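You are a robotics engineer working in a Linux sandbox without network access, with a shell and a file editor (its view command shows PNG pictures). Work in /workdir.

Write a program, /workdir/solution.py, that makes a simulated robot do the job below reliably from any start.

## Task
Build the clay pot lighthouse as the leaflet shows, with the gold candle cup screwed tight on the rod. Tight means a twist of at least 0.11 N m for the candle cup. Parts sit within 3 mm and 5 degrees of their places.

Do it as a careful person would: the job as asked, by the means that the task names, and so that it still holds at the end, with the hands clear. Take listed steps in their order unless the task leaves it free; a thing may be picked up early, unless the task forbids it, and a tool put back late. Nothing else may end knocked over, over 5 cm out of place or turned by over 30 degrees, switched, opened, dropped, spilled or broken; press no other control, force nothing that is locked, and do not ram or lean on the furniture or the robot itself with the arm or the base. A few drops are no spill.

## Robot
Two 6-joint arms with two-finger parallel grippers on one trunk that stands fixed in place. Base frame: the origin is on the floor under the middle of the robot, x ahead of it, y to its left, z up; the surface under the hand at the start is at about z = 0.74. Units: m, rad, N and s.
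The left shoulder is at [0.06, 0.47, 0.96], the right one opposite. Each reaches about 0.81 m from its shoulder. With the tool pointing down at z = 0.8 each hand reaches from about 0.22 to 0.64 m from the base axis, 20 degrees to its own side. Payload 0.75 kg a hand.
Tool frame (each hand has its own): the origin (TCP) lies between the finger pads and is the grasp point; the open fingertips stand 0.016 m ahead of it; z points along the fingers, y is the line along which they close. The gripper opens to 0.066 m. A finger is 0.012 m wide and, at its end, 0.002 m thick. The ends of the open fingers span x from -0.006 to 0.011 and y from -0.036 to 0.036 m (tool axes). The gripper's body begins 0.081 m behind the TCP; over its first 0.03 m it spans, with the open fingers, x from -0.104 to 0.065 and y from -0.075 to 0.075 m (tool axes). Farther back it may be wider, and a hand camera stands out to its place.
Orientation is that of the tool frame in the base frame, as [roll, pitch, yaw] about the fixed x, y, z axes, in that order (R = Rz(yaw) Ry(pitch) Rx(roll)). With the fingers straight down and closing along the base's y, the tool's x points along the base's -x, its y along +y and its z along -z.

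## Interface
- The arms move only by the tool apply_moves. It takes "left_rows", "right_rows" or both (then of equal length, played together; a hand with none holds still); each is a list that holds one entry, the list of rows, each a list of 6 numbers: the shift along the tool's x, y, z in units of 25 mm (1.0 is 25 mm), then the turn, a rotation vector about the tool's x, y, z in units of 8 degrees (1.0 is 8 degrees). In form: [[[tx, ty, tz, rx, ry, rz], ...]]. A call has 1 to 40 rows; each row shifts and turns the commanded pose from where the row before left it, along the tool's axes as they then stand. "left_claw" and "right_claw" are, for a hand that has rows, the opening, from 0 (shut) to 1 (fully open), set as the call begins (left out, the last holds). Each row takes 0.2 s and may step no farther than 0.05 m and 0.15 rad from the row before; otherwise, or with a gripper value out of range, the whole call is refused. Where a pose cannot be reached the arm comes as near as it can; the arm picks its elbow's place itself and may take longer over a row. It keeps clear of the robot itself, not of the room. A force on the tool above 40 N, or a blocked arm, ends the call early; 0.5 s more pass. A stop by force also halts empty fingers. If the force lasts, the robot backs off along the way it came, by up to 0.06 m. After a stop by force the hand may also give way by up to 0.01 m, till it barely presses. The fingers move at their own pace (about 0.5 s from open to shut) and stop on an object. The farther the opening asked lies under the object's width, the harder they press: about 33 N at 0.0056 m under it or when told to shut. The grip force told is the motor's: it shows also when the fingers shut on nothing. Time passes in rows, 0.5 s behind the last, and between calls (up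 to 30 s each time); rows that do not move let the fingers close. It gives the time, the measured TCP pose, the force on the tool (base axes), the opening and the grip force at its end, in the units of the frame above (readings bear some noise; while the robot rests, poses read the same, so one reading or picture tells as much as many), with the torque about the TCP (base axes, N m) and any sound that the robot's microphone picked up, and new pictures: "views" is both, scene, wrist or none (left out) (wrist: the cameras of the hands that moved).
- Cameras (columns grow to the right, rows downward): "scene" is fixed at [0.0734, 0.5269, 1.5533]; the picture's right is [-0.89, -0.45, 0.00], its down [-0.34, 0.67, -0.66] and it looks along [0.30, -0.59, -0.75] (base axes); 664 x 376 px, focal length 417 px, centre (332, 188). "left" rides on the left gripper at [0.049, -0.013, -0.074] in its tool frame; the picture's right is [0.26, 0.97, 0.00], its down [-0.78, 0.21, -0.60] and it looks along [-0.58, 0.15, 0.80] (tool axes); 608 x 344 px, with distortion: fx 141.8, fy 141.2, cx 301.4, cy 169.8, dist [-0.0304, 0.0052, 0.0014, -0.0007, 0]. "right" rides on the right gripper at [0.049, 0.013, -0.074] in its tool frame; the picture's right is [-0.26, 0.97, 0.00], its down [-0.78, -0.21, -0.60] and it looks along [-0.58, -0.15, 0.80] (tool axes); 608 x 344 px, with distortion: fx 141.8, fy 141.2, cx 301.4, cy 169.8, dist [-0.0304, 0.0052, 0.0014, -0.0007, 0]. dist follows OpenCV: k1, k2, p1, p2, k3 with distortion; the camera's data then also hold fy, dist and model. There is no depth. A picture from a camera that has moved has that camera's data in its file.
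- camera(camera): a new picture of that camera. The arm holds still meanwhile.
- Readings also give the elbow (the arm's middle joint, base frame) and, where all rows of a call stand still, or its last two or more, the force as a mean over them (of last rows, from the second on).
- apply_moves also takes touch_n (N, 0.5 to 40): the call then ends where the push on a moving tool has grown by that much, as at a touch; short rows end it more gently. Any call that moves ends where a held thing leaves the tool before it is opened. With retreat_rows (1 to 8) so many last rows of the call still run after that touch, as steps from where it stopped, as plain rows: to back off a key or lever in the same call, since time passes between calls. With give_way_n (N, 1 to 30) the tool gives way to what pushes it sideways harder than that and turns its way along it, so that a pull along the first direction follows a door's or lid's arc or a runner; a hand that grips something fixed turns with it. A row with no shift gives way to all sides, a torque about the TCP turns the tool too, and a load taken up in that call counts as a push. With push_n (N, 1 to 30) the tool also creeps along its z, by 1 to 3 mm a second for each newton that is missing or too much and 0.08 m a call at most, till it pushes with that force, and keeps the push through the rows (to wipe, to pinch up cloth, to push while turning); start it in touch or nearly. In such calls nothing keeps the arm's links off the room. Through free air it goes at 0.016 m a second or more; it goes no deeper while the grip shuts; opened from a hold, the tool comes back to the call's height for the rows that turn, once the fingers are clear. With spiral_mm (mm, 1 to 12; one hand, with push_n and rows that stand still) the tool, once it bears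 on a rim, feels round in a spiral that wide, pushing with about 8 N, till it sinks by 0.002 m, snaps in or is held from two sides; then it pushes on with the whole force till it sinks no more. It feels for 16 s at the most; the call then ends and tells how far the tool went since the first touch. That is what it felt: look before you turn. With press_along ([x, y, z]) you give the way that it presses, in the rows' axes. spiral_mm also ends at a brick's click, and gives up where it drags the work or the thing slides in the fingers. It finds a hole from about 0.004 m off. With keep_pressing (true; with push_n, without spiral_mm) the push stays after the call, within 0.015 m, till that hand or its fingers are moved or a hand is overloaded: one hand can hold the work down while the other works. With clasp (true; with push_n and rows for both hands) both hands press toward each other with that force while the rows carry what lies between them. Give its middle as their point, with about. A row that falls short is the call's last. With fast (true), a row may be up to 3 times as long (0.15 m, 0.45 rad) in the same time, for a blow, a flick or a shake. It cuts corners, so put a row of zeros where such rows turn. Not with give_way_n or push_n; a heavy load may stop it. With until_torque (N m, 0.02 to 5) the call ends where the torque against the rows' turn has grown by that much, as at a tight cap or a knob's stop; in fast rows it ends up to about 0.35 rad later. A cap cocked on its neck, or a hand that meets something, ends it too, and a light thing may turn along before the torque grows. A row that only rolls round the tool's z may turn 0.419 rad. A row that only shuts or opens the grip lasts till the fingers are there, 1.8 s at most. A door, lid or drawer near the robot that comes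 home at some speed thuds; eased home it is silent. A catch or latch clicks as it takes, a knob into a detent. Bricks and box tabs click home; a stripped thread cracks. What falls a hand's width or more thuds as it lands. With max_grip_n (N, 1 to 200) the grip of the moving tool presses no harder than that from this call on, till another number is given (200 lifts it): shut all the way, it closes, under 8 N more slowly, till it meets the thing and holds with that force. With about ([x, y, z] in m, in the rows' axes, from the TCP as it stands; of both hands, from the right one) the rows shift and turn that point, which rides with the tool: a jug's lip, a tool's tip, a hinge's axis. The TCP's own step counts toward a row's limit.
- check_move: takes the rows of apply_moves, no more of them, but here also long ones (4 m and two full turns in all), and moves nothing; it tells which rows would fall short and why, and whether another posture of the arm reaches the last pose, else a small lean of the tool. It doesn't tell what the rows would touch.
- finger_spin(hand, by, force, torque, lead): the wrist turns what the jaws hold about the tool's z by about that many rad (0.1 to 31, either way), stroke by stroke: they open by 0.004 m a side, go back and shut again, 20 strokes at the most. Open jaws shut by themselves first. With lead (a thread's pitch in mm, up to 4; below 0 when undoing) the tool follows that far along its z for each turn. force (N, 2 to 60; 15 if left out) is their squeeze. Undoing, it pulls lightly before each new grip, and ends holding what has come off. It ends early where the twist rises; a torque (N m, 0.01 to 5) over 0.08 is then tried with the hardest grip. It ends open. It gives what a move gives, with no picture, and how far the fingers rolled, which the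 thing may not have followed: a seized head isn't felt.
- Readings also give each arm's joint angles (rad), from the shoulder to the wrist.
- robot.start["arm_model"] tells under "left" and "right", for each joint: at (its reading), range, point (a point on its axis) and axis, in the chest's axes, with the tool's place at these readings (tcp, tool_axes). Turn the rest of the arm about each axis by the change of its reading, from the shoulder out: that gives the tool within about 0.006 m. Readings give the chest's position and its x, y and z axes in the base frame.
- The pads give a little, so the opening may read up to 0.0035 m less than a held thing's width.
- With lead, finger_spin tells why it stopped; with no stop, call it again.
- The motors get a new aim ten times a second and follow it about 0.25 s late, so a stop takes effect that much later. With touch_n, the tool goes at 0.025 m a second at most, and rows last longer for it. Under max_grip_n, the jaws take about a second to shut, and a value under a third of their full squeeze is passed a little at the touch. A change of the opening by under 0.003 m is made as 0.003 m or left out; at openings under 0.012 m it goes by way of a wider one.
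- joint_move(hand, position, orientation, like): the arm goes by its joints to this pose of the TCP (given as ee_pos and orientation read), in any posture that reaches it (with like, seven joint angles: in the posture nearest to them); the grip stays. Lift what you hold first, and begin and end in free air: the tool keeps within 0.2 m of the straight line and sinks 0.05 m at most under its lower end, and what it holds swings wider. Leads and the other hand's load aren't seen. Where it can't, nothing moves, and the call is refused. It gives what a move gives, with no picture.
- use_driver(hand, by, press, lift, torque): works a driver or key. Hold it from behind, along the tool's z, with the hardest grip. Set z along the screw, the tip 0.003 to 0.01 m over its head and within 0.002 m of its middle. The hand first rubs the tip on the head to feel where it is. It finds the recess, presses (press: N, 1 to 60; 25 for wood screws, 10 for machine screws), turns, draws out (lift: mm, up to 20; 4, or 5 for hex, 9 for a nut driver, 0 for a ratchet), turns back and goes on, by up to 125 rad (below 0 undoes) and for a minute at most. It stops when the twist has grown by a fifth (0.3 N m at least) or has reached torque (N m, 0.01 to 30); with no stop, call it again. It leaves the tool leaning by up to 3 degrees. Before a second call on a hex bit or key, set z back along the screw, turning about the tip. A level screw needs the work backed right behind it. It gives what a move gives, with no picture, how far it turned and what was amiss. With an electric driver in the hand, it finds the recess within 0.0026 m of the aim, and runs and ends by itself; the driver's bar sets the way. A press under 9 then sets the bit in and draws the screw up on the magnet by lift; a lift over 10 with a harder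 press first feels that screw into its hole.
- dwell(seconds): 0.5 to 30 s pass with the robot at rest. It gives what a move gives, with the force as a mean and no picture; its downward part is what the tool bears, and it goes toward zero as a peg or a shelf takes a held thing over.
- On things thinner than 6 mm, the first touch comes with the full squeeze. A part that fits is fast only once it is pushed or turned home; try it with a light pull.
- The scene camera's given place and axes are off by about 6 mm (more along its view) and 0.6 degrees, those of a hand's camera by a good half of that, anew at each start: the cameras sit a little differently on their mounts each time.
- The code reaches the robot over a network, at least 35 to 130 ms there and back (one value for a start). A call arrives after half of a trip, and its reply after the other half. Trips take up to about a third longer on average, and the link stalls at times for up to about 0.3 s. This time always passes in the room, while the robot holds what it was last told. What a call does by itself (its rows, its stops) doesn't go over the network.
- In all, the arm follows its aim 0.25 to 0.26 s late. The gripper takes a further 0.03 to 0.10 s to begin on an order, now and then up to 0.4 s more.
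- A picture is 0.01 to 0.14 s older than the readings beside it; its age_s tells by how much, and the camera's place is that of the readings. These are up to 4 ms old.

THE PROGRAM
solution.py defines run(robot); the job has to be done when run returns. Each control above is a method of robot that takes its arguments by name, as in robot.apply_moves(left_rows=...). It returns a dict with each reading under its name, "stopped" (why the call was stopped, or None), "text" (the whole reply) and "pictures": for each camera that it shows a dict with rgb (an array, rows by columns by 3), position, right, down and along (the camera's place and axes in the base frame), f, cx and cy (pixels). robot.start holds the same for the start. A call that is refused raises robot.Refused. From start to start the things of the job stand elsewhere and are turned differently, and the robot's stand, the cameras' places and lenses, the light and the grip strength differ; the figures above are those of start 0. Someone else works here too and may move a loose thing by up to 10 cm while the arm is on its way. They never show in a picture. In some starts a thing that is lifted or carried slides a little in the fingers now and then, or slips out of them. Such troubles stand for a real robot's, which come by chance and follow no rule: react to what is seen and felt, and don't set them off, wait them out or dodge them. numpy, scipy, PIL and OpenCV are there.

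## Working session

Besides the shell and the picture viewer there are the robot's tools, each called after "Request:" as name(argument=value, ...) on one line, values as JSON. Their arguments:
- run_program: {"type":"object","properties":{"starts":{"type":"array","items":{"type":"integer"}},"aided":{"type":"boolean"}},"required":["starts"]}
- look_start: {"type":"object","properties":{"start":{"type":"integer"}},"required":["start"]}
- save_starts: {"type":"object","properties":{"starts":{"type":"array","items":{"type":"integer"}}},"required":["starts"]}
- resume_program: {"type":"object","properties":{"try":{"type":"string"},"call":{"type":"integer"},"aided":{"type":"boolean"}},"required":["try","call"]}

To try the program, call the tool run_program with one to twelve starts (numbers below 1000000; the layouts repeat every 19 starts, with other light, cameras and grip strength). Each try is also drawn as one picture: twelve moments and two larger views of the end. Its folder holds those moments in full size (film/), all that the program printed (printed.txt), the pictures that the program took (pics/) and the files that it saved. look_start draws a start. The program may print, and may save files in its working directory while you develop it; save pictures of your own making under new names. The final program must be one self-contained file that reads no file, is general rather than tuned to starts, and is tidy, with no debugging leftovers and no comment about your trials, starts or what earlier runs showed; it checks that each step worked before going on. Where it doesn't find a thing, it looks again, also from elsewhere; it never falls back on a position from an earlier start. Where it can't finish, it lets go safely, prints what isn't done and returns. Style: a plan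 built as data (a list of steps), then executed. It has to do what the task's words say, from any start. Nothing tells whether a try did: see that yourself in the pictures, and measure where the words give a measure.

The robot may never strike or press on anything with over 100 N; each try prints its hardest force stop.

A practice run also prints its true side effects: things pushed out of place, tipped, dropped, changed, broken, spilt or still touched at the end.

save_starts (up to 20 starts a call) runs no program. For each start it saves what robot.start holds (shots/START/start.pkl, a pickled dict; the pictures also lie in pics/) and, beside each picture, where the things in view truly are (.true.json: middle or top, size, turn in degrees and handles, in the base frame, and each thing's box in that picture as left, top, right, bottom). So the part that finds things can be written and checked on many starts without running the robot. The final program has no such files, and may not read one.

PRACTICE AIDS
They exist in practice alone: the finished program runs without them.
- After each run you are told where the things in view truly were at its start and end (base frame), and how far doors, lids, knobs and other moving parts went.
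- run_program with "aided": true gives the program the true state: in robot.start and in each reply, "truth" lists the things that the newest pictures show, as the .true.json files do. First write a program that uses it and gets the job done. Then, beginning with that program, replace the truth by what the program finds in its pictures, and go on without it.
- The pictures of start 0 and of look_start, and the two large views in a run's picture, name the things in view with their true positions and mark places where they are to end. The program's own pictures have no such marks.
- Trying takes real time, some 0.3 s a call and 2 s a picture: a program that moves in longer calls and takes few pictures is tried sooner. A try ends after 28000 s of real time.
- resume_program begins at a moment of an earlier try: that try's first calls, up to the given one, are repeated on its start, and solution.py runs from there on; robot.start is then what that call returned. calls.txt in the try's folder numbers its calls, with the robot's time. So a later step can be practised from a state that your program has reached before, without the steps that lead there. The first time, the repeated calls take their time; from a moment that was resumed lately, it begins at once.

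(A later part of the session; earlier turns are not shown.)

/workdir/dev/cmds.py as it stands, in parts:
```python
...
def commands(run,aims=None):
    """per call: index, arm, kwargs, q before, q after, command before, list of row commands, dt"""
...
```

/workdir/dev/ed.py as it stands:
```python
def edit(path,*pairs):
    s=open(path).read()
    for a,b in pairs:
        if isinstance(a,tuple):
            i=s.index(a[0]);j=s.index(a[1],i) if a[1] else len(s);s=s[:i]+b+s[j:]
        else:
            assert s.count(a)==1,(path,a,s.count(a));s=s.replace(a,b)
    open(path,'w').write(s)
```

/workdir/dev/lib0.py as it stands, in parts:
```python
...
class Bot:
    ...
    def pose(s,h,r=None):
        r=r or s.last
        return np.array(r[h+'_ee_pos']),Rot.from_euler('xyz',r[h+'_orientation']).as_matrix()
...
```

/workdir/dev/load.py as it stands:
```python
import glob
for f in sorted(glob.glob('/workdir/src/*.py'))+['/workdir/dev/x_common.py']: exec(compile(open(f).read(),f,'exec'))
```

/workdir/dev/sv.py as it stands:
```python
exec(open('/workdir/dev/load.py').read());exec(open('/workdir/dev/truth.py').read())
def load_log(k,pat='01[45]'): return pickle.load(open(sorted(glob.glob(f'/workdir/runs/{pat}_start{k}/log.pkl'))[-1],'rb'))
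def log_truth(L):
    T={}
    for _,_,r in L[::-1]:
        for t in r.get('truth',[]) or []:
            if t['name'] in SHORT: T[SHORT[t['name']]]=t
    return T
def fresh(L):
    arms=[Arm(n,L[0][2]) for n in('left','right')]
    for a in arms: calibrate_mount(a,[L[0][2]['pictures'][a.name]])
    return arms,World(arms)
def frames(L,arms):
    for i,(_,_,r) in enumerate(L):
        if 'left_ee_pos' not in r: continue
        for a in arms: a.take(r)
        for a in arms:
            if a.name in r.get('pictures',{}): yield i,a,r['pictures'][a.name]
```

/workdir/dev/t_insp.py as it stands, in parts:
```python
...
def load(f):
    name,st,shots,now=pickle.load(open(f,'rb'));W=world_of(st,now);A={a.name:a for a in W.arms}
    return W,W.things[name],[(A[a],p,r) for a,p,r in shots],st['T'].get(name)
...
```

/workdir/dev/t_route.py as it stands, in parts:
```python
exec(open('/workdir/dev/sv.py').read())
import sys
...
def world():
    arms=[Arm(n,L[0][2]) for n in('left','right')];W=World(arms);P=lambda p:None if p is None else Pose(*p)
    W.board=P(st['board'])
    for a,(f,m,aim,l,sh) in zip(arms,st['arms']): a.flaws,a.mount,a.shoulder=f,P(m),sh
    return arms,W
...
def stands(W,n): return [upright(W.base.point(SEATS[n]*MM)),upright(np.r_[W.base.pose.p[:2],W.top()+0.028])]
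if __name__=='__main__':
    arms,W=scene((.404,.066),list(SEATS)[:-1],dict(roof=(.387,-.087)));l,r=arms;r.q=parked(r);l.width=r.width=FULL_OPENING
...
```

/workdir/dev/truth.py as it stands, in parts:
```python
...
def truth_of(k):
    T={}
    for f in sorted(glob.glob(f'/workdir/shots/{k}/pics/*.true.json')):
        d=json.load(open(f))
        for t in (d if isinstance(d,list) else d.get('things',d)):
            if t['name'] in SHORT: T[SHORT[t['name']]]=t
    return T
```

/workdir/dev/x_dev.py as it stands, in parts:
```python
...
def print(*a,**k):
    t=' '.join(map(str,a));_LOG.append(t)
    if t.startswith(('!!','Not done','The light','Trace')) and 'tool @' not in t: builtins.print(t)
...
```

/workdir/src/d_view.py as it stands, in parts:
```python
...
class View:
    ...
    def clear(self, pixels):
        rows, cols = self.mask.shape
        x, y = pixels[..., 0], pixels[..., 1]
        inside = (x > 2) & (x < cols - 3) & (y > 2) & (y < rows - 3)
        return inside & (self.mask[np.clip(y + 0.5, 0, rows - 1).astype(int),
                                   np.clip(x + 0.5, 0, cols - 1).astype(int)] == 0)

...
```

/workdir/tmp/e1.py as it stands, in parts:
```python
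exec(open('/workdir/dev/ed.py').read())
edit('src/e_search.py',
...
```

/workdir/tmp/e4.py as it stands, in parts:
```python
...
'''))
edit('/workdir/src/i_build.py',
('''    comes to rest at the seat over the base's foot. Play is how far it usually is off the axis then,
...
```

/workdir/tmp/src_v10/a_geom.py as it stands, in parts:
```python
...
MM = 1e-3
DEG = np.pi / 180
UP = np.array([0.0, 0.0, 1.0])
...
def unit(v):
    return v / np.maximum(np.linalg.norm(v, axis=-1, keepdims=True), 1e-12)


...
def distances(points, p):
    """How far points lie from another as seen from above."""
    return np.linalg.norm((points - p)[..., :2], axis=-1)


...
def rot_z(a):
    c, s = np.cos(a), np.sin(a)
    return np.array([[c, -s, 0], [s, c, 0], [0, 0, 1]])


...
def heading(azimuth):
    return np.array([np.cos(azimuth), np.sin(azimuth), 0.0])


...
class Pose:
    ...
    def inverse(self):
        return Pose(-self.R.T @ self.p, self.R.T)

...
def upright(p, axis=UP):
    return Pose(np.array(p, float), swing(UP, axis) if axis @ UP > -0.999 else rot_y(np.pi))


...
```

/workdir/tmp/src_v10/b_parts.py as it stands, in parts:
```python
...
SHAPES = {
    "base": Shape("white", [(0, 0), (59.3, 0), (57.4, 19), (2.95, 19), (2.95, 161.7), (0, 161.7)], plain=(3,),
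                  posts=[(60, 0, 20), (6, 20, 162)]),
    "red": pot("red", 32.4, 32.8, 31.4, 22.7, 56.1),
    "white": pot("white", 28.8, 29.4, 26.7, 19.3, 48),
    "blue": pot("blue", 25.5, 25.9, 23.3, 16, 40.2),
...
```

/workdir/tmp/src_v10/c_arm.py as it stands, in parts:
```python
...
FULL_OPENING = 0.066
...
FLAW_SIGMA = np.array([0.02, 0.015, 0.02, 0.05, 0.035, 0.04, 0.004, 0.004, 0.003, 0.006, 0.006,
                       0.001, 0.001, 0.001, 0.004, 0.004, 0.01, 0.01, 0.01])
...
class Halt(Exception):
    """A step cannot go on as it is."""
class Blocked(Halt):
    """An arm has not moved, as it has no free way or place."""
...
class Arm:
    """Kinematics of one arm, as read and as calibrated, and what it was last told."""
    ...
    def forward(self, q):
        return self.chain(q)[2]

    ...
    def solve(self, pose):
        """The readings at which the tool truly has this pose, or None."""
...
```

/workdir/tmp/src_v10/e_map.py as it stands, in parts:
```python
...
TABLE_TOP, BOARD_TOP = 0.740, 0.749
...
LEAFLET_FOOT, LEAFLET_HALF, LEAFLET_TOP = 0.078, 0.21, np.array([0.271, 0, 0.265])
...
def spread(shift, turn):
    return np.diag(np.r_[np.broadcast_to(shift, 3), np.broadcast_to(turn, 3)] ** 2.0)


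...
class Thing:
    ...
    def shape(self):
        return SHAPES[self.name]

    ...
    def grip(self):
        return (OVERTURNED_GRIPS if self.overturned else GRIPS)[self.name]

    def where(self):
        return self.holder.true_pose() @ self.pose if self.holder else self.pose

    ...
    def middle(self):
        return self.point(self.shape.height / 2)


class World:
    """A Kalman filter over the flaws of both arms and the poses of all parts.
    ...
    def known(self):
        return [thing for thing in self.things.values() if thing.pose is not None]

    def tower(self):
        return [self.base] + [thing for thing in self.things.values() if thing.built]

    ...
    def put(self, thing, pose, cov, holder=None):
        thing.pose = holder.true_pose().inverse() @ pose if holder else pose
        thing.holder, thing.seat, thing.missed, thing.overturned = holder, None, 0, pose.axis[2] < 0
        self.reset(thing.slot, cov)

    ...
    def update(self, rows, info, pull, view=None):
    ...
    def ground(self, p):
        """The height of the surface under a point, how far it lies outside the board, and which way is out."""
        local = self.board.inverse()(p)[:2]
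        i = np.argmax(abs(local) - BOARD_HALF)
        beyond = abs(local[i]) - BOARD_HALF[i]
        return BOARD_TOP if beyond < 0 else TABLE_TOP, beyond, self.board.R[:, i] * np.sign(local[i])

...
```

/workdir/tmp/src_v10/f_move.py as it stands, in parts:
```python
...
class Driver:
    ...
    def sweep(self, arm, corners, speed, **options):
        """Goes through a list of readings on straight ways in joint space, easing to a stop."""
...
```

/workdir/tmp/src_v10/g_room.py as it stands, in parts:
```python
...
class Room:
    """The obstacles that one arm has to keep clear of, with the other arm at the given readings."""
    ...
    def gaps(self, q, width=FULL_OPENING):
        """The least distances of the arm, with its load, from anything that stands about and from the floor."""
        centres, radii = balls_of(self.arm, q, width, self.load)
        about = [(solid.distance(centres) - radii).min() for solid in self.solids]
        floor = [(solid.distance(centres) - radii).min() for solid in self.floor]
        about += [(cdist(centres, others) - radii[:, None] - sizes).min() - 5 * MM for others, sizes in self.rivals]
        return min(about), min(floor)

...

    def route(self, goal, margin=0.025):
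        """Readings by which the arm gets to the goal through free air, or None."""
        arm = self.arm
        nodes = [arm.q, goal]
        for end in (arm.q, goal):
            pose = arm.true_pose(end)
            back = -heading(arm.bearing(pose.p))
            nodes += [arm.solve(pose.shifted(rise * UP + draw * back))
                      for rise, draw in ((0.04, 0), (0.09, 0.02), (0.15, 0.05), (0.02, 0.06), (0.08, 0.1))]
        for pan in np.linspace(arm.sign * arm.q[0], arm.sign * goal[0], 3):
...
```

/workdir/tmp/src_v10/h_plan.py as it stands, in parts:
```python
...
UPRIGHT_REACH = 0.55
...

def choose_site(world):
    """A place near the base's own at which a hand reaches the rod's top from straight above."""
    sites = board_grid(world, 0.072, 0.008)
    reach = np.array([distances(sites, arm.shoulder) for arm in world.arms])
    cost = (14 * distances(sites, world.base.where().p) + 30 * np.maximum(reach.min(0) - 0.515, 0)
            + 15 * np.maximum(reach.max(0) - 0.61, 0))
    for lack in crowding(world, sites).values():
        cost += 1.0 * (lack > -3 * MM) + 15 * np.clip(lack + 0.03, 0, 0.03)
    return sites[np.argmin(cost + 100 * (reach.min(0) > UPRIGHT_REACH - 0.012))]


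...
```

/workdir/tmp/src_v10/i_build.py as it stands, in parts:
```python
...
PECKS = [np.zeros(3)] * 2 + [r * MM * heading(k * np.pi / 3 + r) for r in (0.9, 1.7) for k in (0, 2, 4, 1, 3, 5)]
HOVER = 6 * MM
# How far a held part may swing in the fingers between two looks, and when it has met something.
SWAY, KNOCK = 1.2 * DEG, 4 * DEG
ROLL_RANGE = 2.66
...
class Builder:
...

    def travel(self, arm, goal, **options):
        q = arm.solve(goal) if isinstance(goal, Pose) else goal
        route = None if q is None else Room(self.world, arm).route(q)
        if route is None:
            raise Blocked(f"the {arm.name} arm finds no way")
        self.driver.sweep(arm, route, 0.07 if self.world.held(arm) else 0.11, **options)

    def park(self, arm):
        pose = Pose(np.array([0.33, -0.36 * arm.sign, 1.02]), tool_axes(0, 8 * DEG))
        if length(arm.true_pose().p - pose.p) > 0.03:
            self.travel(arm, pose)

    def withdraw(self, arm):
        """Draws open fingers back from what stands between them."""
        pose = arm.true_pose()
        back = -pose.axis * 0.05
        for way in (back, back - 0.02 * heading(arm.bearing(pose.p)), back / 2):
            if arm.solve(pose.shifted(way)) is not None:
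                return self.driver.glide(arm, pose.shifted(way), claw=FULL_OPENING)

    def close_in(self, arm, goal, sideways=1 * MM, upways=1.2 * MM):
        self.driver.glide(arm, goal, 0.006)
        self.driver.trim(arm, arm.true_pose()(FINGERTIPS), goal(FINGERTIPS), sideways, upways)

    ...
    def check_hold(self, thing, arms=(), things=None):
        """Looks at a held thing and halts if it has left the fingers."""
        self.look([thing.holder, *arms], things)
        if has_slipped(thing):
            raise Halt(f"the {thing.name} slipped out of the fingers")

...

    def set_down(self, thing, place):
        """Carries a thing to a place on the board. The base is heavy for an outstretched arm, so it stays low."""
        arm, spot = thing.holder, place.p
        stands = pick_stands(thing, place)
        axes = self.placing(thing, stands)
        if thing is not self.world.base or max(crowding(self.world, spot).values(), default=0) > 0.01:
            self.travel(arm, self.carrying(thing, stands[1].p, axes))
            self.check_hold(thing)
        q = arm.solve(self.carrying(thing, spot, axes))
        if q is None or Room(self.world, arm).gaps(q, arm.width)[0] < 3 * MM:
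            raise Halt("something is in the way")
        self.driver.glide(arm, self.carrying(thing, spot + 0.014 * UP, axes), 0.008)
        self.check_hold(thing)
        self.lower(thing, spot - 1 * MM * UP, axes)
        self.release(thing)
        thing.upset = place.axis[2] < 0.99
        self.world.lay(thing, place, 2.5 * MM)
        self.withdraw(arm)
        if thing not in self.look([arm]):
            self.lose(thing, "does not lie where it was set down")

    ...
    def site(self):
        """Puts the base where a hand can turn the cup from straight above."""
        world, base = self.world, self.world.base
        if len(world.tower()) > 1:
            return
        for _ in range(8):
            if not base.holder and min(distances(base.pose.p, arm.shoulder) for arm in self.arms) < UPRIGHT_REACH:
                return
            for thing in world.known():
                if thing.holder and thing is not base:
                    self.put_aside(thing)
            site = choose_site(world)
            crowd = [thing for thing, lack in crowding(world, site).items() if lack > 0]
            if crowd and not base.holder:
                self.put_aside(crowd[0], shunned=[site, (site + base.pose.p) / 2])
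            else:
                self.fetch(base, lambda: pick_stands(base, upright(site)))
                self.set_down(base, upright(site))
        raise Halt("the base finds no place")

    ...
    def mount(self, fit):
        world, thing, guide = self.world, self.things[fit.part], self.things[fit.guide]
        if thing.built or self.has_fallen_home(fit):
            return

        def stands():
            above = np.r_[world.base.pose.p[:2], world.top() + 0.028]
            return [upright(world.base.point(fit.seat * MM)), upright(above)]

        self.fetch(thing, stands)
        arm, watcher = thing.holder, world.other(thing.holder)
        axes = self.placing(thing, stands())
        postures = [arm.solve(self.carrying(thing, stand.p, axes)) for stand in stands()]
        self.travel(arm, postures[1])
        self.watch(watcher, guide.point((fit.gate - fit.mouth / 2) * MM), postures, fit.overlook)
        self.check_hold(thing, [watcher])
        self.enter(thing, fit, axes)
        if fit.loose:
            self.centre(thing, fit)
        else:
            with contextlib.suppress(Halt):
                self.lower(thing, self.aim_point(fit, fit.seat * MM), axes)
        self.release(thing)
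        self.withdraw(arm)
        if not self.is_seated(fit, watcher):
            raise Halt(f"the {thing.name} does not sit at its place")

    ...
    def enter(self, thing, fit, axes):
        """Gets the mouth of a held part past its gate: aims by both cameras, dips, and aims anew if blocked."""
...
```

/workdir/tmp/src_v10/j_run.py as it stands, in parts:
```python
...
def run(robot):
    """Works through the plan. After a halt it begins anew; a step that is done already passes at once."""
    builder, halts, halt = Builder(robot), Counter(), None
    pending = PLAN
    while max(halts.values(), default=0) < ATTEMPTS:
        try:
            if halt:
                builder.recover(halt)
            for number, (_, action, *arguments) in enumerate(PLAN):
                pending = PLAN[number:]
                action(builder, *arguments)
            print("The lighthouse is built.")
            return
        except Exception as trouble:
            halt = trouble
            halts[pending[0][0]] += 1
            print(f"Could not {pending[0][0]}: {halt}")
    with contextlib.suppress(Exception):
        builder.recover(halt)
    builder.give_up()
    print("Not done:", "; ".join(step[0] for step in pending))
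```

```bash
cd /workdir && cat > tmp/e8.py <<'EOF'
exec(open('/workdir/dev/ed.py').read())
edit('/workdir/src/g_room.py',
 ('def route(self, goal, margin=0.025):\n        """Readings by which the arm gets to the goal through free air, or None."""',
  'def route(self, goal, margin):\n        """Readings by which the arm gets to the goal with a margin of free air, or None."""'))
edit('/workdir/src/i_build.py',
 (('    def travel(self, arm, goal','    def park(self'),'''    def travel(self, arm, goal, **options):
        """Takes an arm to a pose or to readings, by a wide way if there is one, else slowly by a narrow one."""
        q, room = arm.solve(goal) if isinstance(goal, Pose) else goal, Room(self.world, arm)
        for margin in MARGINS * (q is not None):
            route = room.route(q, margin)
            if route is not None:
                speed = (0.07 if room.load else 0.11) * margin / MARGINS[0]
                return self.driver.sweep(arm, route, speed, **options)
        raise Blocked(f"the {arm.name} arm finds no way")

'''),
 ('HOVER = 6 * MM\n','HOVER = 6 * MM\nMARGINS = [25 * MM, 18 * MM, 12 * MM, 7 * MM]\n'))
EOF
python3 tmp/e8.py; ls shots | head -30; ls shots/0 shots/0/pics 2>/dev/null; python3 - <<'EOF'
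import json,glob
f=sorted(glob.glob('/workdir/shots/0/pics/*scene*.true.json'))[0];d=json.load(open(f));print(json.dumps(d)[:900])
EOF
cat dev/truth.py | head -20
```

```text
0
1
10
11
12
13
14
15
16
17
18
19
2
20
21
22
23
24
25
26
27
28
29
3
30
31
32
33
34
35
shots/0:
pics
start.pkl

shots/0/pics:
000_left.json
000_left.png
000_left.true.json
000_right.json
000_right.png
000_right.true.json
000_scene.json
000_scene.png
000_scene.true.json
{"time_s": 0.0, "things": [{"name": "lighthouse base", "centre": [0.48, -0.008, 0.83], "size": [0.12, 0.12, 0.162], "yaw": -90.0, "tilt": 0, "foot_top_z": [0.749, 0.91], "box": [260, 152, 308, 217]}, {"name": "large red pot", "centre": [0.46, 0.223, 0.777], "size": [0.065, 0.063, 0.056], "yaw": -122.0, "tilt": 0, "foot_top_z": [0.749, 0.805], "box": [220, 251, 251, 287]}, {"name": "medium white pot", "centre": [0.347, -0.324, 0.764], "size": [0.058, 0.057, 0.048], "yaw": -108.0, "tilt": 0, "foot_top_z": [0.74, 0.788], "box": [376, 127, 392, 149]}, {"name": "small blue pot", "centre": [0.595, 0.239, 0.769], "size": [0.051, 0.05, 0.04], "yaw": -84.0, "tilt": 0, "foot_top_z": [0.749, 0.789], "box": [170, 239, 194, 265]}, {"name": "gallery saucer", "centre": [0.563, -0.274, 0.754], "size": [0.06, 0.06, 0.012], "yaw": 21.0, "tilt": 15, "foot_top_z": [0.738, 0.77], "box": [297, 120, 318, 132]}
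import json,glob
def truth_of(k):
    T={}
    for f in sorted(glob.glob(f'/workdir/shots/{k}/pics/*.true.json')):
        d=json.load(open(f))
        for t in (d if isinstance(d,list) else d.get('things',d)):
            if t['name'] in SHORT: T[SHORT[t['name']]]=t
    return T
```

```bash
cd /workdir && cat > dev/t_dry.py <<'EOF'
# planning-only dry run of the whole job on perturbed layouts: python3 t_dry.py seed seconds [case ...]
exec(open('/workdir/dev/sv.py').read())
import sys,builtins,traceback
LAY=[]
for k in range(19):
    T={}
    for j in (k+38,k+19,k):
        T.update(truth_of(j) if glob.glob(f'/workdir/shots/{j}/pics') and j==k else {})
    try: T={**log_truth(load_log(k)),**T}
    except Exception: pass
    if all(n in T for n in [*SHAPES,'board']): LAY.append((k,{n:T[n] for n in [*SHAPES,'board']},pickle.load(open(f'/workdir/shots/{k}/start.pkl','rb'))))
Arm.lag=lambda s,q,w:np.zeros(6)
OUT=[]
def print(*a): OUT.append(' '.join(map(str,a)))
def refind(*a): return True
def shows_paint(*a): return True
World.loosen=World.unsettle=lambda *a:None
class DryDriver(Driver):
    def play(s,arm,commands,claw=None,**o):
        b=s.b
        if claw is not None: arm.width=(b.cur.grip.width*MM if claw==0 else min(claw,FULL_OPENING))
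        arm.q=np.array(commands[-1]);arm.aim=arm.forward(arm.q);arm.twist=.3
        why=sys._getframe(2).f_code.co_name
        if why=='glide':
            why=sys._getframe(3).f_code.co_name
            if why in('withdraw','set_down','lift') or why=='close_in' and b.cur.name!='cup':
                R=Room(b.world,arm,skip=[b.cur]+(b.world.tower() if why=='lift' and b.cur.name=='base' else []));g=min(R.gaps(q,arm.width if R.load or b.cur.holder else FULL_OPENING)[0] for q in commands)
                if g<0: b.notes.append(f'{why} {b.cur.name} gap {g*1e3:.0f}')
    def anchor(s,arm,command=None): arm.adrift=False
_Driver,Driver=Driver,DryDriver
class Dry(Builder):
    def look(s,arms,things=None): s.views={a.name:None for a in arms};return set(s.world.known())
    def survey(s):
        W=s.world;W.board=s.board
        for n,t in W.things.items():
            if t.pose is None: W.put(t,s.true[n],spread(MM,DEG))
    def inspect(s,t): pass
    def lose(s,t,*a,**k): s.true[t.name]=t.where();_B.lose(s,t,*a,**k)
    def pick(s,t,way): s.cur=t;s.picks+=1;return _B.pick(s,t,way)
    def screw(s,fit): s.cur=s.things['cup'];s.turned=99;return _B.screw(s,fit)
    def travel(s,arm,goal,**o):
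        s.trips+=1;return _B.travel(s,arm,goal,**o)
_B=Builder
_route=Room.route
def route(s,goal,margin):
    r=_route(s,goal,margin)
    if r is not None and margin<.02: B.notes.append(f'narrow {margin*1e3:.0f}')
    return r
Room.route=route
def layout(case):
    rng=np.random.default_rng(case);k,T,start=LAY[case%len(LAY)]
    class R: pass
    r=R();r.start=start;b=Dry(r);b.driver.b=b;b.notes=[];b.picks=b.trips=0;W=b.world
    for a in b.arms: a.flaws=rng.normal(size=len(FLAW_SIGMA))*FLAW_SIGMA*.7
    t=T['board'];W.board=b.board=Pose(np.array([*t['centre'][:2],BOARD_TOP]),rot_z((t['yaw']+90)*DEG));P={n:np.array(T[n]['centre']) for n in SHAPES};moved=set()
    for n in rng.permutation(list(SHAPES))[:rng.integers(1,6)]:
        for _ in range(30):
            p=P[n]+rng.uniform(.02,.1)*heading(rng.uniform(0,7));loc=W.board.inverse()(p);r0=SHAPES[n].radius
            if p[0]>.215+r0 and not(loc[0]>LEAFLET_FOOT-r0-.005 and abs(loc[1])<.21+r0) and all(distances(p,P[m])>r0+SHAPES[m].radius+.012 for m in P if m!=n) and abs(W.ground(p)[1])>r0 and (n!='base' or W.ground(p)[1]<0) and p[0]<.62:
                P[n]=p;moved.add(str(n));break
    b.true={}
    for n,c in P.items():
        ti=0 if n in moved else T[n]['tilt']*DEG;ax=np.cos(ti)*UP+np.sin(ti)*W.ground(c)[2]
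        b.true[n]=upright(c-ax*SHAPES[n].height/2,ax) if ti else upright([*c[:2],W.ground(c)[0]])
    return k,r,b
def one(case):
    global B,Builder
    k,r,B=layout(case);OUT.clear();Builder=lambda robot:B;t0=time.time()
    Builder.__dict__.update(vars(_B))
    run(r)
    o=[x for x in OUT if not x.startswith('The')]
    return k,OUT[-1].startswith('The light'),o,B.notes,B.picks,time.time()-t0
PLAN=[(t,(lambda name:lambda b,*a:getattr(b,name)(*a))(f.__name__),*a) for t,f,*a in PLAN]
if __name__=='__main__':
    t0=time.time();n=bad=0
    for case in (map(int,sys.argv[3:]) if sys.argv[3:] else itertools.count(int(sys.argv[1]))):
        if time.time()-t0>float(sys.argv[2]): break
        k,ok,o,notes,picks,dt=one(case);n+=1;bad+=not ok
        if o or notes or sys.argv[3:]: builtins.print(case,'layout',k,'OK' if ok else 'FAILED',picks,'picks %.0fs'%dt,list(Counter(o).items()),notes,flush=True)
    builtins.print('layouts',len(LAY),'cases',n,'failed',bad)
EOF
export OMP_NUM_THREADS=1; python3 dev/t_dry.py 0 100 0 1 2 3
```

```text
0 layout 0 FAILED 6 picks 5s [('Could not screw the cup tight: the cup does not get tight', 6), ('Not done: screw the cup tight; put the candle in the cup; put the tube over the candle; put the roof on the tube; draw the hands back', 1)] []
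1 layout 1 FAILED 6 picks 6s [('Could not screw the cup tight: the cup does not get tight', 6), ('Not done: screw the cup tight; put the candle in the cup; put the tube over the candle; put the roof on the tube; draw the hands back', 1)] []
2 layout 2 FAILED 6 picks 6s [('Could not screw the cup tight: the cup does not get tight', 6), ('Not done: screw the cup tight; put the candle in the cup; put the tube over the candle; put the roof on the tube; draw the hands back', 1)] []
3 layout 3 FAILED 5 picks 5s [('Could not screw the cup tight: the cup does not get tight', 6), ('Not done: screw the cup tight; put the candle in the cup; put the tube over the candle; put the roof on the tube; draw the hands back', 1)] []
layouts 19 cases 4 failed 4
```

```bash
cd /workdir && sed -i "s/^    def inspect(s,t): pass/    def inspect(s,t): pass\n    def stroke(s,arm,cup,h): s.centre_on(arm,cup,h);s.driver.roll(arm,ROLL_RANGE*.3);return .3/" dev/t_dry.py; export OMP_NUM_THREADS=1; python3 dev/t_dry.py 0 540 > tmp/o1.txt 2>&1 & python3 dev/t_dry.py 1000 540 > tmp/o2.txt 2>&1; wait; cat tmp/o1.txt tmp/o2.txt | cut -c1-420
```

```text
26 layout 7 OK 9 picks 7s [] ['narrow 18', 'narrow 18']
layouts 19 cases 94 failed 0
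layouts 19 cases 96 failed 0
```

```bash
cd /workdir && grep -n "MARGINS" src/*.py && python3 - <<'EOF'
exec(open('/workdir/dev/ed.py').read())
edit('/workdir/dev/t_dry.py',
("    def inspect(s,t): pass\n","""    def inspect(s,t): pass
    def approach(s,t,way):
        W=s.world;rng=s.rng
        if rng.random()<.35 and s.meddled<4:
            loose=[x for x in W.known() if not x.holder and not x.built and (x is not W.base or len(W.tower())==1)]
            m=t if rng.random()<.5 and t in loose else loose[rng.integers(len(loose))];r0=m.shape.radius
            for _ in range(40):
                way_=unit((W.base.where().p-m.pose.p)*[1,1,0]+1e-6) if rng.random()<.5 and m is not W.base else heading(rng.uniform(0,7))
                p=m.pose.p+rng.uniform(.03,.1)*way_;loc=W.board.inverse()(p)
                if .215+r0<p[0]<.62 and not(loc[0]>LEAFLET_FOOT-r0-.005 and abs(loc[1])<.21+r0) and all(distances(p,x.middle())>r0+x.shape.radius+.008 for x in W.known() if x is not m) and abs(W.ground(p)[1])>r0 and (m is not W.base or W.ground(p)[1]<0):
                    W.put(m,upright([*p[:2],W.ground(p)[0]]),spread(MM,DEG));s.meddled+=1
                    if m is t: return False
                    break
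        return _B.approach(s,t,way)
"""),
("b.picks=b.trips=0;","b.picks=b.trips=b.meddled=0;b.rng=rng;"))
EOF
export OMP_NUM_THREADS=1; python3 dev/t_dry.py 2000 520 > tmp/o1.txt 2>&1 & python3 dev/t_dry.py 3000 520 > tmp/o2.txt 2>&1; wait; cat tmp/o1.txt tmp/o2.txt | cut -c1-420
```

```text
src/i_build.py:27:MARGINS = [25 * MM, 18 * MM, 12 * MM, 7 * MM]
src/i_build.py:125:        for margin in MARGINS * (q is not None):
src/i_build.py:128:                speed = (0.07 if room.load else 0.11) * margin / MARGINS[0]
2002 layout 7 OK 10 picks 7s [] ['narrow 18', 'narrow 18']
2014 layout 0 OK 10 picks 6s [] ['narrow 18']
2032 layout 18 OK 10 picks 7s [] ['narrow 18']
2051 layout 18 OK 11 picks 8s [] ['narrow 18']
2065 layout 13 FAILED 10 picks 5s [('Could not screw the cup tight: the left arm finds no way', 6), ('Not done: screw the cup tight; put the candle in the cup; put the tube over the candle; put the roof on the tube; draw the hands back', 1)] []
2069 layout 17 OK 12 picks 7s [] ['narrow 12']
2073 layout 2 FAILED 9 picks 4s [('Could not screw the cup tight: the left arm finds no way', 6), ('Not done: screw the cup tight; put the candle in the cup; put the tube over the candle; put the roof on the tube; draw the hands back', 1)] []
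layouts 19 cases 81 failed 2
3039 layout 18 OK 10 picks 8s [] ['narrow 18']
3047 layout 7 OK 11 picks 8s [] ['narrow 12', 'narrow 12']
layouts 19 cases 79 failed 0
```

```bash
cd /workdir && grep -h "tower has moved\|is not where it was" runs/0[234]*/printed.txt | sed 's/@.*//; s/Could not //; s/!! //' | sort | uniq -c | sort -rn; cat dev/moved.py | head -30; cat > tmp/f7.py <<'EOF'
__name__='x';exec(open('/workdir/dev/t_dry.py').read())
for c in (2065,2073):
    one(c);builtins.print(c,B.world.base.pose.p,[round(float(distances(B.world.base.pose.p,a.shoulder)),3) for a in B.arms])
EOF
OMP_NUM_THREADS=1 python3 tmp/f7.py
```

```text
     12 put on the saucer: the saucer is not where it was 
      6 put on the white pot: the white is not where it was 
      4 put the roof on the tube: the roof is not where it was 
      2 put the candle in the cup: the candle is not where it was 
      2 put on the red pot: the tower has moved 
      1 start the cup on the rod: the cup is not where it was 
      1 screw the cup tight: the tower has moved 
      1 put on the red pot: the tower has moved
      1 put on the red pot: the red is not where it was 
      1 put on the blue pot: the blue is not where it was
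# lists jumps of things between truth reports while no hand is near
import sys,pickle,numpy as np,glob
for p in sys.argv[1:]:
    L=pickle.load(open(f'/workdir/runs/{p}/log.pkl','rb'));last={}
    for i,(k,kw,r) in enumerate(L):
        hands=[np.array(r[n+'_ee_pos']) for n in('left','right')] if 'left_ee_pos' in r else []
        for t in r.get('truth',[]) or []:
            c=np.array(t['centre']);n=t['name']
            if n in last:
                j,c0=last[n];d=np.linalg.norm(c-c0)
                near=min(np.linalg.norm(np.array(L[m][2][h+'_ee_pos'])-x) for m in range(j,i+1) for h in('left','right') if 'left_ee_pos' in L[m][2] for x in (c0,c))
                if d>.008 and near>.075: print(p,n,'calls',j,i,'t',L[j][2]['clock'],r['clock'],c0,c,'moved %.3f nearest hand %.2f'%(d,near),'hands',*[h.round(2) for h in hands])
            last[n]=(i,c)
2065 [0.433 0.033 0.749] [0.574, 0.626]
2073 [0.462 0.047 0.749] [0.583, 0.655]
```

```bash
cd /workdir && grep -l "screw the cup tight: the tower has moved" runs/*/printed.txt; ls -d runs/*/log.pkl | wc -l; df -h /workdir | tail -1; cat > dev/moved2.py <<'EOF'
# jumps of things between truth reports, from the calls' logs
import sys,pickle,numpy as np,glob
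for f in sorted(glob.glob('/workdir/runs/0[2-4]*/log.pkl')):
    try: L=pickle.load(open(f,'rb'))
    except Exception as e: continue
    last={};out=[]
    for i,(k,kw,r) in enumerate(L):
        for t in r.get('truth',[]) or []:
            c=np.array(t['centre']);n=t['name']
            if n in last:
                j,c0=last[n];d=np.linalg.norm(c-c0)
                if d>.015 and abs(c[2]-c0[2])<.012:
                    near=min(np.linalg.norm(np.array(L[m][2][h+'_ee_pos'])-x) for m in range(j,i+1) for h in('left','right') if 'left_ee_pos' in L[m][2] for x in (c0,c))
                    if near>.09: out.append(f'{n.split()[-1] if "pot" not in n else n.split()[1]} {d*100:.0f}cm t{L[j][2]["clock"]:.0f}-{r["clock"]:.0f} z{c[2]:.2f}')
            last[n]=(i,c)
    if out: print(f[14:-8],out,flush=True)
EOF
timeout 560 python3 dev/moved2.py
```

```text
runs/035_start61/printed.txt
44
/dev/vda        252G  8.7G   73G  11% /
037_start214 ['tube 9cm t186-189 z0.78']
037_start215 ['base 6cm t16-19 z0.83']
037_start221 ['red 5cm t42-45 z0.77', 'red 5cm t45-46 z0.77', 'tube 2cm t309-314 z0.77']
038_start231 ['roof 7cm t109-114 z0.77']
038_start235 ['blue 10cm t243-247 z0.76']
038_start59 ['saucer 3cm t421-424 z0.76', 'saucer 7cm t424-425 z0.76']
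038_start61 ['white 8cm t121-125 z0.77']
040_start311 ['base 8cm t78-82 z0.83']
```

```bash
cd /workdir && cat > tmp/e9.py <<'EOF'
exec(open('/workdir/dev/ed.py').read())
edit('/workdir/src/h_plan.py',
 ('def choose_site(world):','''def overreach(world):
    """By how much the base stands too far off for either hand to turn the cup from straight above."""
    return min(distances(world.base.pose.p, arm.shoulder) for arm in world.arms) - UPRIGHT_REACH


def choose_site(world):'''))
edit('/workdir/src/i_build.py',
 ('if not base.holder and min(distances(base.pose.p, arm.shoulder) for arm in self.arms) < UPRIGHT_REACH:','if not base.holder and overreach(world) < 0:'),
 ('''        self.check_hold(thing, [watcher])
        self.enter(''','''        self.check_hold(thing, [watcher])
        if len(world.tower()) == 1 and overreach(world) > 4 * MM:
            raise Halt("the base has been moved too far off")
        self.enter('''))
EOF
python3 tmp/e9.py; OMP_NUM_THREADS=1 python3 dev/t_dry.py 0 100 2065 2073 | cut -c1-300; awk '/== 8 put the candle/{c++} c==1' runs/040_start311/dev.txt | head -60 | cut -c1-250
```

```text
2065 layout 13 OK 15 picks 8s [('Could not put on the red pot: the base has been moved too far off', 1)] []
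2073 layout 2 OK 12 picks 7s [('Could not put on the red pot: the base has been moved too far off', 1)] []
layouts 19 cases 2 failed 0
== 8 put the candle in the cup @652 t=935.6
  pick candle left lean 30 lam 30 tool 30 tilt 0 q [ 1.036  0.499  2.045 -0.979  0.578  1.955] score 1.00 @652
   look 657 approach l:can+0.93 l:blu+0.91 l:sau+0.74 l:red+1.00 l:bas+0.82 l:cup+0.90 l:whi+1.00
    trim 4x [2.6 -3.4 3.0] -> [-0.1 -0.1 0.4]
   look 663 pick l:can+0.93 l:blu+0.85 l:sau+0.93 l:whi+0.83 l:red+1.00 l:bas+0.86 l:cup+1.00
   look 665 pick l:can+0.83
    trim 1x [1.1 -0.0 0.6] -> [-0.2 0.6 -0.1]
   look 669 check_hold l:can+0.97 l:blu+0.88 l:sau+0.89 l:bas+0.77 l:red+1.00 l:whi+0.97 l:cup+0.84
      candle vs base est [-73.6 33.5 4.0] true [-73.0 34.0 4.0] tilt 2.2/1 inhand [8.5 -0.1 25.5] [-30.3 0.8 -48.7] w 0.0367
   look 674 watch r:sau+0.92 r:cup+0.89 r:blu+1.00 r:whi+0.95 r:red+0.96 r:can+0.92 r:bas+0.82 r:tub+0.95
      candle vs base est [1.5 -2.7 140.5] true [2.0 -3.0 140.0] tilt 1.9/2 inhand [8.4 -0.0 25.5] [-29.5 0.5 -49.1] w 0.0367
   look 675 check_hold l:can+0.71 l:cup+0.80 l:roo+0.88 l:sau+0.73 l:blu+0.93 l:whi+0.89 l:bas+1.00 r:sau+0.81 r:cup+0.90 r:blu+1.00 r:whi+0.93 r:red+0.96 r:can+0.92 r:bas+0.81 r:tub+0.95
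      candle vs base est [1.3 -3.2 140.7] true [2.0 -3.0 140.0] tilt 2.5/3 inhand [8.1 0.1 25.9] [-29.2 0.3 -49.3] w 0.0367
   look 677 check_hold l:can+0.72 l:cup+0.82 l:sau+0.73 l:whi+0.91 l:blu+0.96 l:bas+0.88 l:red+0.67 r:sau+0.85 r:cup+0.85 r:blu+1.00 r:whi+0.95 r:red+0.98 r:can+0.81 r:bas+0.78
      candle vs base est [0.7 -0.5 132.0] true [1.0 0.0 131.0] tilt 0.7/1 inhand [7.9 0.1 25.9] [-29.0 0.5 -49.4] w 0.0367
   look 680 check_hold l:can+0.82 l:sau+0.83 l:cup+0.81 l:whi+0.87 l:blu+1.00 l:bas+0.84 l:red+0.74 r:sau+0.80 r:blu+1.00 r:whi+0.95 r:red+0.96 r:can+1.00 r:bas+0.77 r:cup+0.74
      candle vs base est [-0.5 1.6 115.4] true [0.0 2.0 115.0] tilt 1.1/0 inhand [8.2 0.2 25.9] [-30.0 0.4 -48.8] w 0.0367
    trim 7x [0.4 -1.9 0.0] -> [-0.6 0.5 -1.2]
   look 688 check_hold l:can+0.75 l:cup+0.86 l:sau+0.84 l:whi+0.90 l:blu+0.96 l:bas+0.92 l:red+0.80 r:sau+0.85 r:blu+1.00 r:whi+0.93 r:cup+0.84 r:red+0.96 r:bas+0.80 r:can+0.97
      candle vs base est [0.4 -0.6 116.5] true [1.0 0.0 116.0] tilt 0.4/1 inhand [8.3 0.2 25.9] [-30.2 0.3 -48.7] w 0.0367
    trim 5x [-0.6 0.4 0.0] -> [-0.2 0.2 0.4]
   look 694 check_hold l:can+0.76 l:cup+0.83 l:sau+0.86 l:whi+0.85 l:blu+0.98 l:bas+0.90 l:red+0.72 r:sau+0.87 r:blu+1.00 r:whi+0.96 r:red+0.96 r:bas+0.78 r:cup+0.78 r:can+0.91
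      candle vs base est [0.1 -0.3 116.3] true [1.0 0.0 116.0] tilt 0.1/1 inhand [8.1 0.2 25.9] [-29.9 0.3 -48.9] w 0.0367
   dip True moved [0.2 0.1 -10.6] left -1.4 @697
   look 698 check_hold l:can+0.70 l:sau+0.89 l:whi+0.85 l:cup+0.77 l:blu+1.00 l:red-0.59 l:bas+0.81 r:sau+0.87 r:blu+1.00 r:whi+0.96 r:red+0.96 r:bas+0.78 r:cup+0.69 r:can+1.00
      candle vs base est [0.6 -0.5 105.2] true [1.0 0.0 105.0] tilt 0.7/0 inhand [8.0 0.2 26.0] [-29.6 0.3 -49.1] w 0.0367
   dip True moved [0.5 -0.4 -0.4] left -0.1 @702
   release candle foot 169.0 true [0.918, 0.951] @702
   look 706 is_seated l:sau+0.77 l:can-0.39 l:cup+0.88 l:whi+0.88 l:red+0.83 l:blu+0.98 l:bas+0.84
   look 707 is_seated r:sau+0.83 r:blu+0.98 r:whi+0.96 r:can+0.71 r:red+0.96 r:cup-0.59 r:bas+0.77
  seated False candle [-6.4 -8.2 1.0] tilt 1.4 upset False [0.0 0.0 104.0] 0
!! put the candle in the cup: the candle does not sit at its place @707
Could not put the candle in the cup: the candle does not sit at its place
```

```bash
cd /workdir && cat dev/see.py | head -40; awk '/== 8 put the candle/{c++} c==2' runs/040_start311/dev.txt | head -24 | cut -c1-200; grep -h "seated" runs/03[4-9]*/dev.txt runs/04*/dev.txt | grep -a "candle" | cut -c1-120
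```

```text
# see.py run call arm [thing] [zoom] -> tmp/see.png : picture with the outlines as the program had them
exec(open('/workdir/dev/load.py').read())
import sys
run,call,name=sys.argv[1],int(sys.argv[2]),{'l':'left','r':'right'}[sys.argv[3]]
L=pickle.load(open(f'/workdir/runs/{run}/log.pkl','rb'));R=pickle.load(open(f'/workdir/runs/{run}/views.pkl','rb'))
pic=L[call][2]['pictures'][name];rec=[r for r in R if r[0]==call and r[1]==name]
k=int(sys.argv[5]) if len(sys.argv)>5 else 2
v=View(pic,Pose(*rec[0][3]) if rec else None)
im=cv2.resize(v.raw[:,:,::-1].astype('u1'),None,fx=k,fy=k,interpolation=cv2.INTER_CUBIC);raw=im.copy()
if rec:
    P={n:Pose(*p) for n,p in rec[0][4].items()};v.mask=np.unpackbits(rec[0][5]).reshape(v.mask.shape)
    for n,p in P.items():
        if angle(p.p-v.pose.p,v.pose.axis)>75*DEG: continue
        pts,T,S=visible_outline(v,SHAPES[n],p,[(SHAPES[m],q) for m,q in P.items() if m!=n])
        for q,s in zip((v.project(pts)+.5)*k-.5,S): cv2.circle(im,(int(round(q[0])),int(round(q[1]))),1 if k>2 else 0,(255,0,255) if s else (0,255,0),-1)
    if len(sys.argv)>4 and sys.argv[4]!='-':
        c=v.project(P[sys.argv[4]]([0,0,SHAPES[sys.argv[4]].height/2]))*k;h=250
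        x,y=int(np.clip(c[0]-h,0,im.shape[1]-2*h)),int(np.clip(c[1]-h,0,im.shape[0]-2*h));im=np.hstack([raw[y:y+2*h,x:x+2*h],im[y:y+2*h,x:x+2*h]])
cv2.imwrite('/workdir/tmp/see.png',im)
== 8 put the candle in the cup @711 t=1018.7
  pick candle left lean 0 lam 0 tool 1 tilt 1 q [ 0.772  0.528  1.189 -0.012  1.435  1.594] score 1.71 @711
   look 716 approach l:sau+0.79 l:can-0.83+0.90 l:bas+1.00 l:red+0.87 l:cup+0.74 l:whi+0.94 l:tub+0.95 l:blu+1.00
    trim 2x [2.4 -0.8 3.2] -> [0.6 -0.4 1.8]
   look 720 pick l:can+0.89 l:sau+0.75 l:bas+0.99 l:cup-0.48 l:red+0.88 l:whi+0.91 l:tub+0.87 l:blu+1.00
    trim 2x [2.1 -1.5 2.9] -> [-0.3 0.4 0.9]
   look 724 pick l:can+0.97
   look 728 check_hold l:can+0.91 l:bas+0.97 l:sau+0.89 l:cup+0.68 l:whi+0.94 l:red+0.75 l:tub+0.94
      candle vs base est [0.4 1.2 140.8] true [1.0 2.0 140.0] tilt 0.0/1 inhand [2.3 0.2 27.9] [-0.2 -0.8 -57.3] w 0.0367
   look 733 watch r:sau+0.96 r:cup+0.88 r:can+0.71 r:blu+0.94 r:red+1.00 r:whi+0.94 r:bas+0.84 r:tub+0.94
      candle vs base est [-0.4 0.4 139.8] true [1.0 1.0 138.0] tilt 2.7/1 inhand [3.1 0.4 26.8] [-2.1 -2.7 -57.2] w 0.0367
   look 734 check_hold l:can+0.86 l:tub+0.95 l:bas+0.93 l:sau+0.97 l:roo+0.65 l:cup+0.68 l:red+0.86 l:whi+0.91 r:sau+0.94 r:cup+0.82 r:can+0.84 r:blu+0.92 r:red+1.00 r:whi+0.92 r:bas+0.81 r:tub+0.94
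      candle vs base est [-0.4 0.4 139.4] true [1.0 1.0 138.0] tilt 2.9/1 inhand [2.8 0.5 27.1] [-1.5 -3.4 -57.2] w 0.0367
   look 736 check_hold l:can+0.84 l:bas+0.97 l:red+0.83 l:sau+0.90 l:cup-0.45 l:whi+0.97 r:sau+0.91 r:cup+0.86 r:blu+0.94 r:can+0.93 r:red+0.98 r:whi+1.00 r:bas+0.84
      candle vs base est [-2.0 0.7 126.9] true [-1.0 1.0 125.0] tilt 0.5/3 inhand [2.6 0.6 27.4] [-1.0 -3.5 -57.2] w 0.0367
   look 739 check_hold l:can+0.79 l:bas+1.00 l:red+0.80 l:sau+0.81 l:whi+0.94 l:cup-0.89 l:blu- r:sau+0.93 r:cup-0.57 r:blu+0.94 r:red+1.00 r:can+0.97 r:whi+1.00 r:bas+0.82
      candle vs base est [-2.6 1.3 115.3] true [-1.0 2.0 114.0] tilt 1.4/3 inhand [3.0 0.2 27.7] [-1.8 -3.7 -57.2] w 0.0367
    trim 2x [3.1 -1.8 0.0] -> [-0.1 -0.5 0.3]
   look 742 check_hold l:can+0.86 l:bas+0.90 l:sau+0.78 l:red+0.81 l:cup-0.70 l:whi+0.94 r:sau+0.89 r:cup+0.69 r:blu+0.94 r:red+1.00 r:can+0.84 r:whi+0.94 r:bas+0.83
      candle vs base est [0.4 0.1 114.8] true [2.0 1.0 113.0] tilt 1.3/2 inhand [2.3 0.4 27.9] [-0.0 -3.8 -57.2] w 0.0367
    trim 5x [-0.6 -0.1 0.0] -> [-0.4 0.4 2.3]
   look 748 check_hold l:can+0.75 l:bas+0.92 l:sau+0.73 l:red+0.83 l:cup-0.72 l:whi+0.97 r:sau+0.95 r:blu+0.94 r:whi+0.98 r:red+1.00 r:bas+0.83 r:cup+0.87 r:can+0.97
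      candle vs base est [0.3 -0.4 112.7] true [2.0 1.0 111.0] tilt 1.2/3 inhand [2.2 0.5 27.9] [-0.2 -3.6 -57.2] w 0.0367
    trim 5x [-0.3 0.3 3.8] -> [-0.2 -0.4 0.4]
  seated True candle [-0.7 1.3 0.3] tilt 1.0 upset False [0.0 0.0 104.0] 0
  seated False candle [-0.0 -0.0 -0.0] tilt 0.2 upset True [-65.0 78.0 -65.0] 0
  seated False candle [-0.1 -0.2 -0.0] tilt 0.2 upset True [-65.0 78.0 -65.0] 0
  seated True candle [-0.1 0.1 1.4] tilt 0.5 upset False [1.0 -1.0 104.0] 0
  seated True candle [-2.6 3.8 1.2] tilt 0.6 upset False [1.0 1.0 104.0] 0
  seated True candle [-0.1 0.1 0.5] tilt 0.6 upset False [0.0 0.0 104.0] 0
  seated False candle [-0.2 -0.1 -0.0] tilt 0.4 upset True [-69.0 -229.0 -65.0] 0
  seated False candle [-0.1 -0.2 -0.0] tilt 0.4 upset True [-69.0 -229.0 -65.0] 0
  seated True candle [0.1 -0.7 0.3] tilt 0.5 upset False [0.0 1.0 104.0] 0
  seated True candle [-0.1 -1.2 0.4] tilt 0.4 upset False [0.0 0.0 104.0] 0
  seated True candle [0.2 1.1 0.2] tilt 0.4 upset False [-1.0 1.0 104.0] 0
  seated False candle [-1.0 -1.2 2.7] tilt 1.7 upset False [0.0 0.0 107.0] 12
  seated True candle [-0.2 0.1 -0.0] tilt 0.5 upset False [1.0 0.0 104.0] 0
  seated True candle [-0.4 -0.5 0.6] tilt 0.5 upset False [0.0 0.0 104.0] 0
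  seated True candle [-0.8 -0.4 0.7] tilt 0.5 upset False [0.0 -1.0 104.0] 0
  seated True candle [-0.7 -0.7 0.4] tilt 0.8 upset False [-1.0 0.0 104.0] 0
  seated True candle [0.0 -0.3 -0.1] tilt 0.6 upset False [0.0 0.0 104.0] 0
  seated True candle [-0.3 0.0 1.2] tilt 0.6 upset False [1.0 0.0 104.0] 0
  seated True candle [-0.5 0.3 0.5] tilt 0.5 upset False [1.0 0.0 104.0] 0
  seated True candle [-0.6 -0.1 0.3] tilt 0.5 upset False [0.0 0.0 104.0] 0
  seated True candle [0.6 -0.2 0.0] tilt 0.7 upset False [-1.0 0.0 104.0] 0
  seated True candle [0.1 -1.1 0.2] tilt 0.3 upset False [0.0 -1.0 104.0] 0
  seated True candle [-0.2 -0.0 0.5] tilt 0.5 upset False [0.0 0.0 104.0] 0
  seated False candle [-0.0 -0.1 0.0] tilt 0.0 upset True [-193.0 -197.0 -74.0] 159
  seated False candle [-0.5 -0.5 0.0] tilt 0.0 upset True [-193.0 -197.0 -74.0] 159
  seated True candle [-0.6 3.0 1.6] tilt 1.0 upset False [0.0 1.0 104.0] 0
  seated True candle [0.1 0.1 0.9] tilt 0.5 upset False [1.0 0.0 104.0] 0
  seated False candle [-0.2 0.6 -0.0] tilt 0.1 upset True [-171.0 -136.0 -65.0] 0
  seated False candle [0.2 -0.0 -0.0] tilt 0.1 upset True [-171.0 -136.0 -65.0] 0
  seated True candle [-0.6 -0.4 1.0] tilt 0.4 upset False [0.0 -1.0 104.0] 0
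  seated False candle [-6.4 -8.2 1.0] tilt 1.4 upset False [0.0 0.0 104.0] 0
  seated True candle [0.2 -0.7 1.3] tilt 0.0 upset False [1.0 0.0 104.0] 0
```

```bash
cd /workdir && export OMP_NUM_THREADS=1; python3 dev/see.py 040_start311 706 l candle 5 && cp tmp/see.png tmp/b.png && python3 dev/see.py 040_start311 707 r candle 5 && python3 -c "
import cv2,numpy as np
cv2.imwrite('/workdir/tmp/a.png',np.vstack([cv2.imread('/workdir/tmp/b.png'),cv2.imread('/workdir/tmp/see.png')]))"
```

```text
(no output)
```

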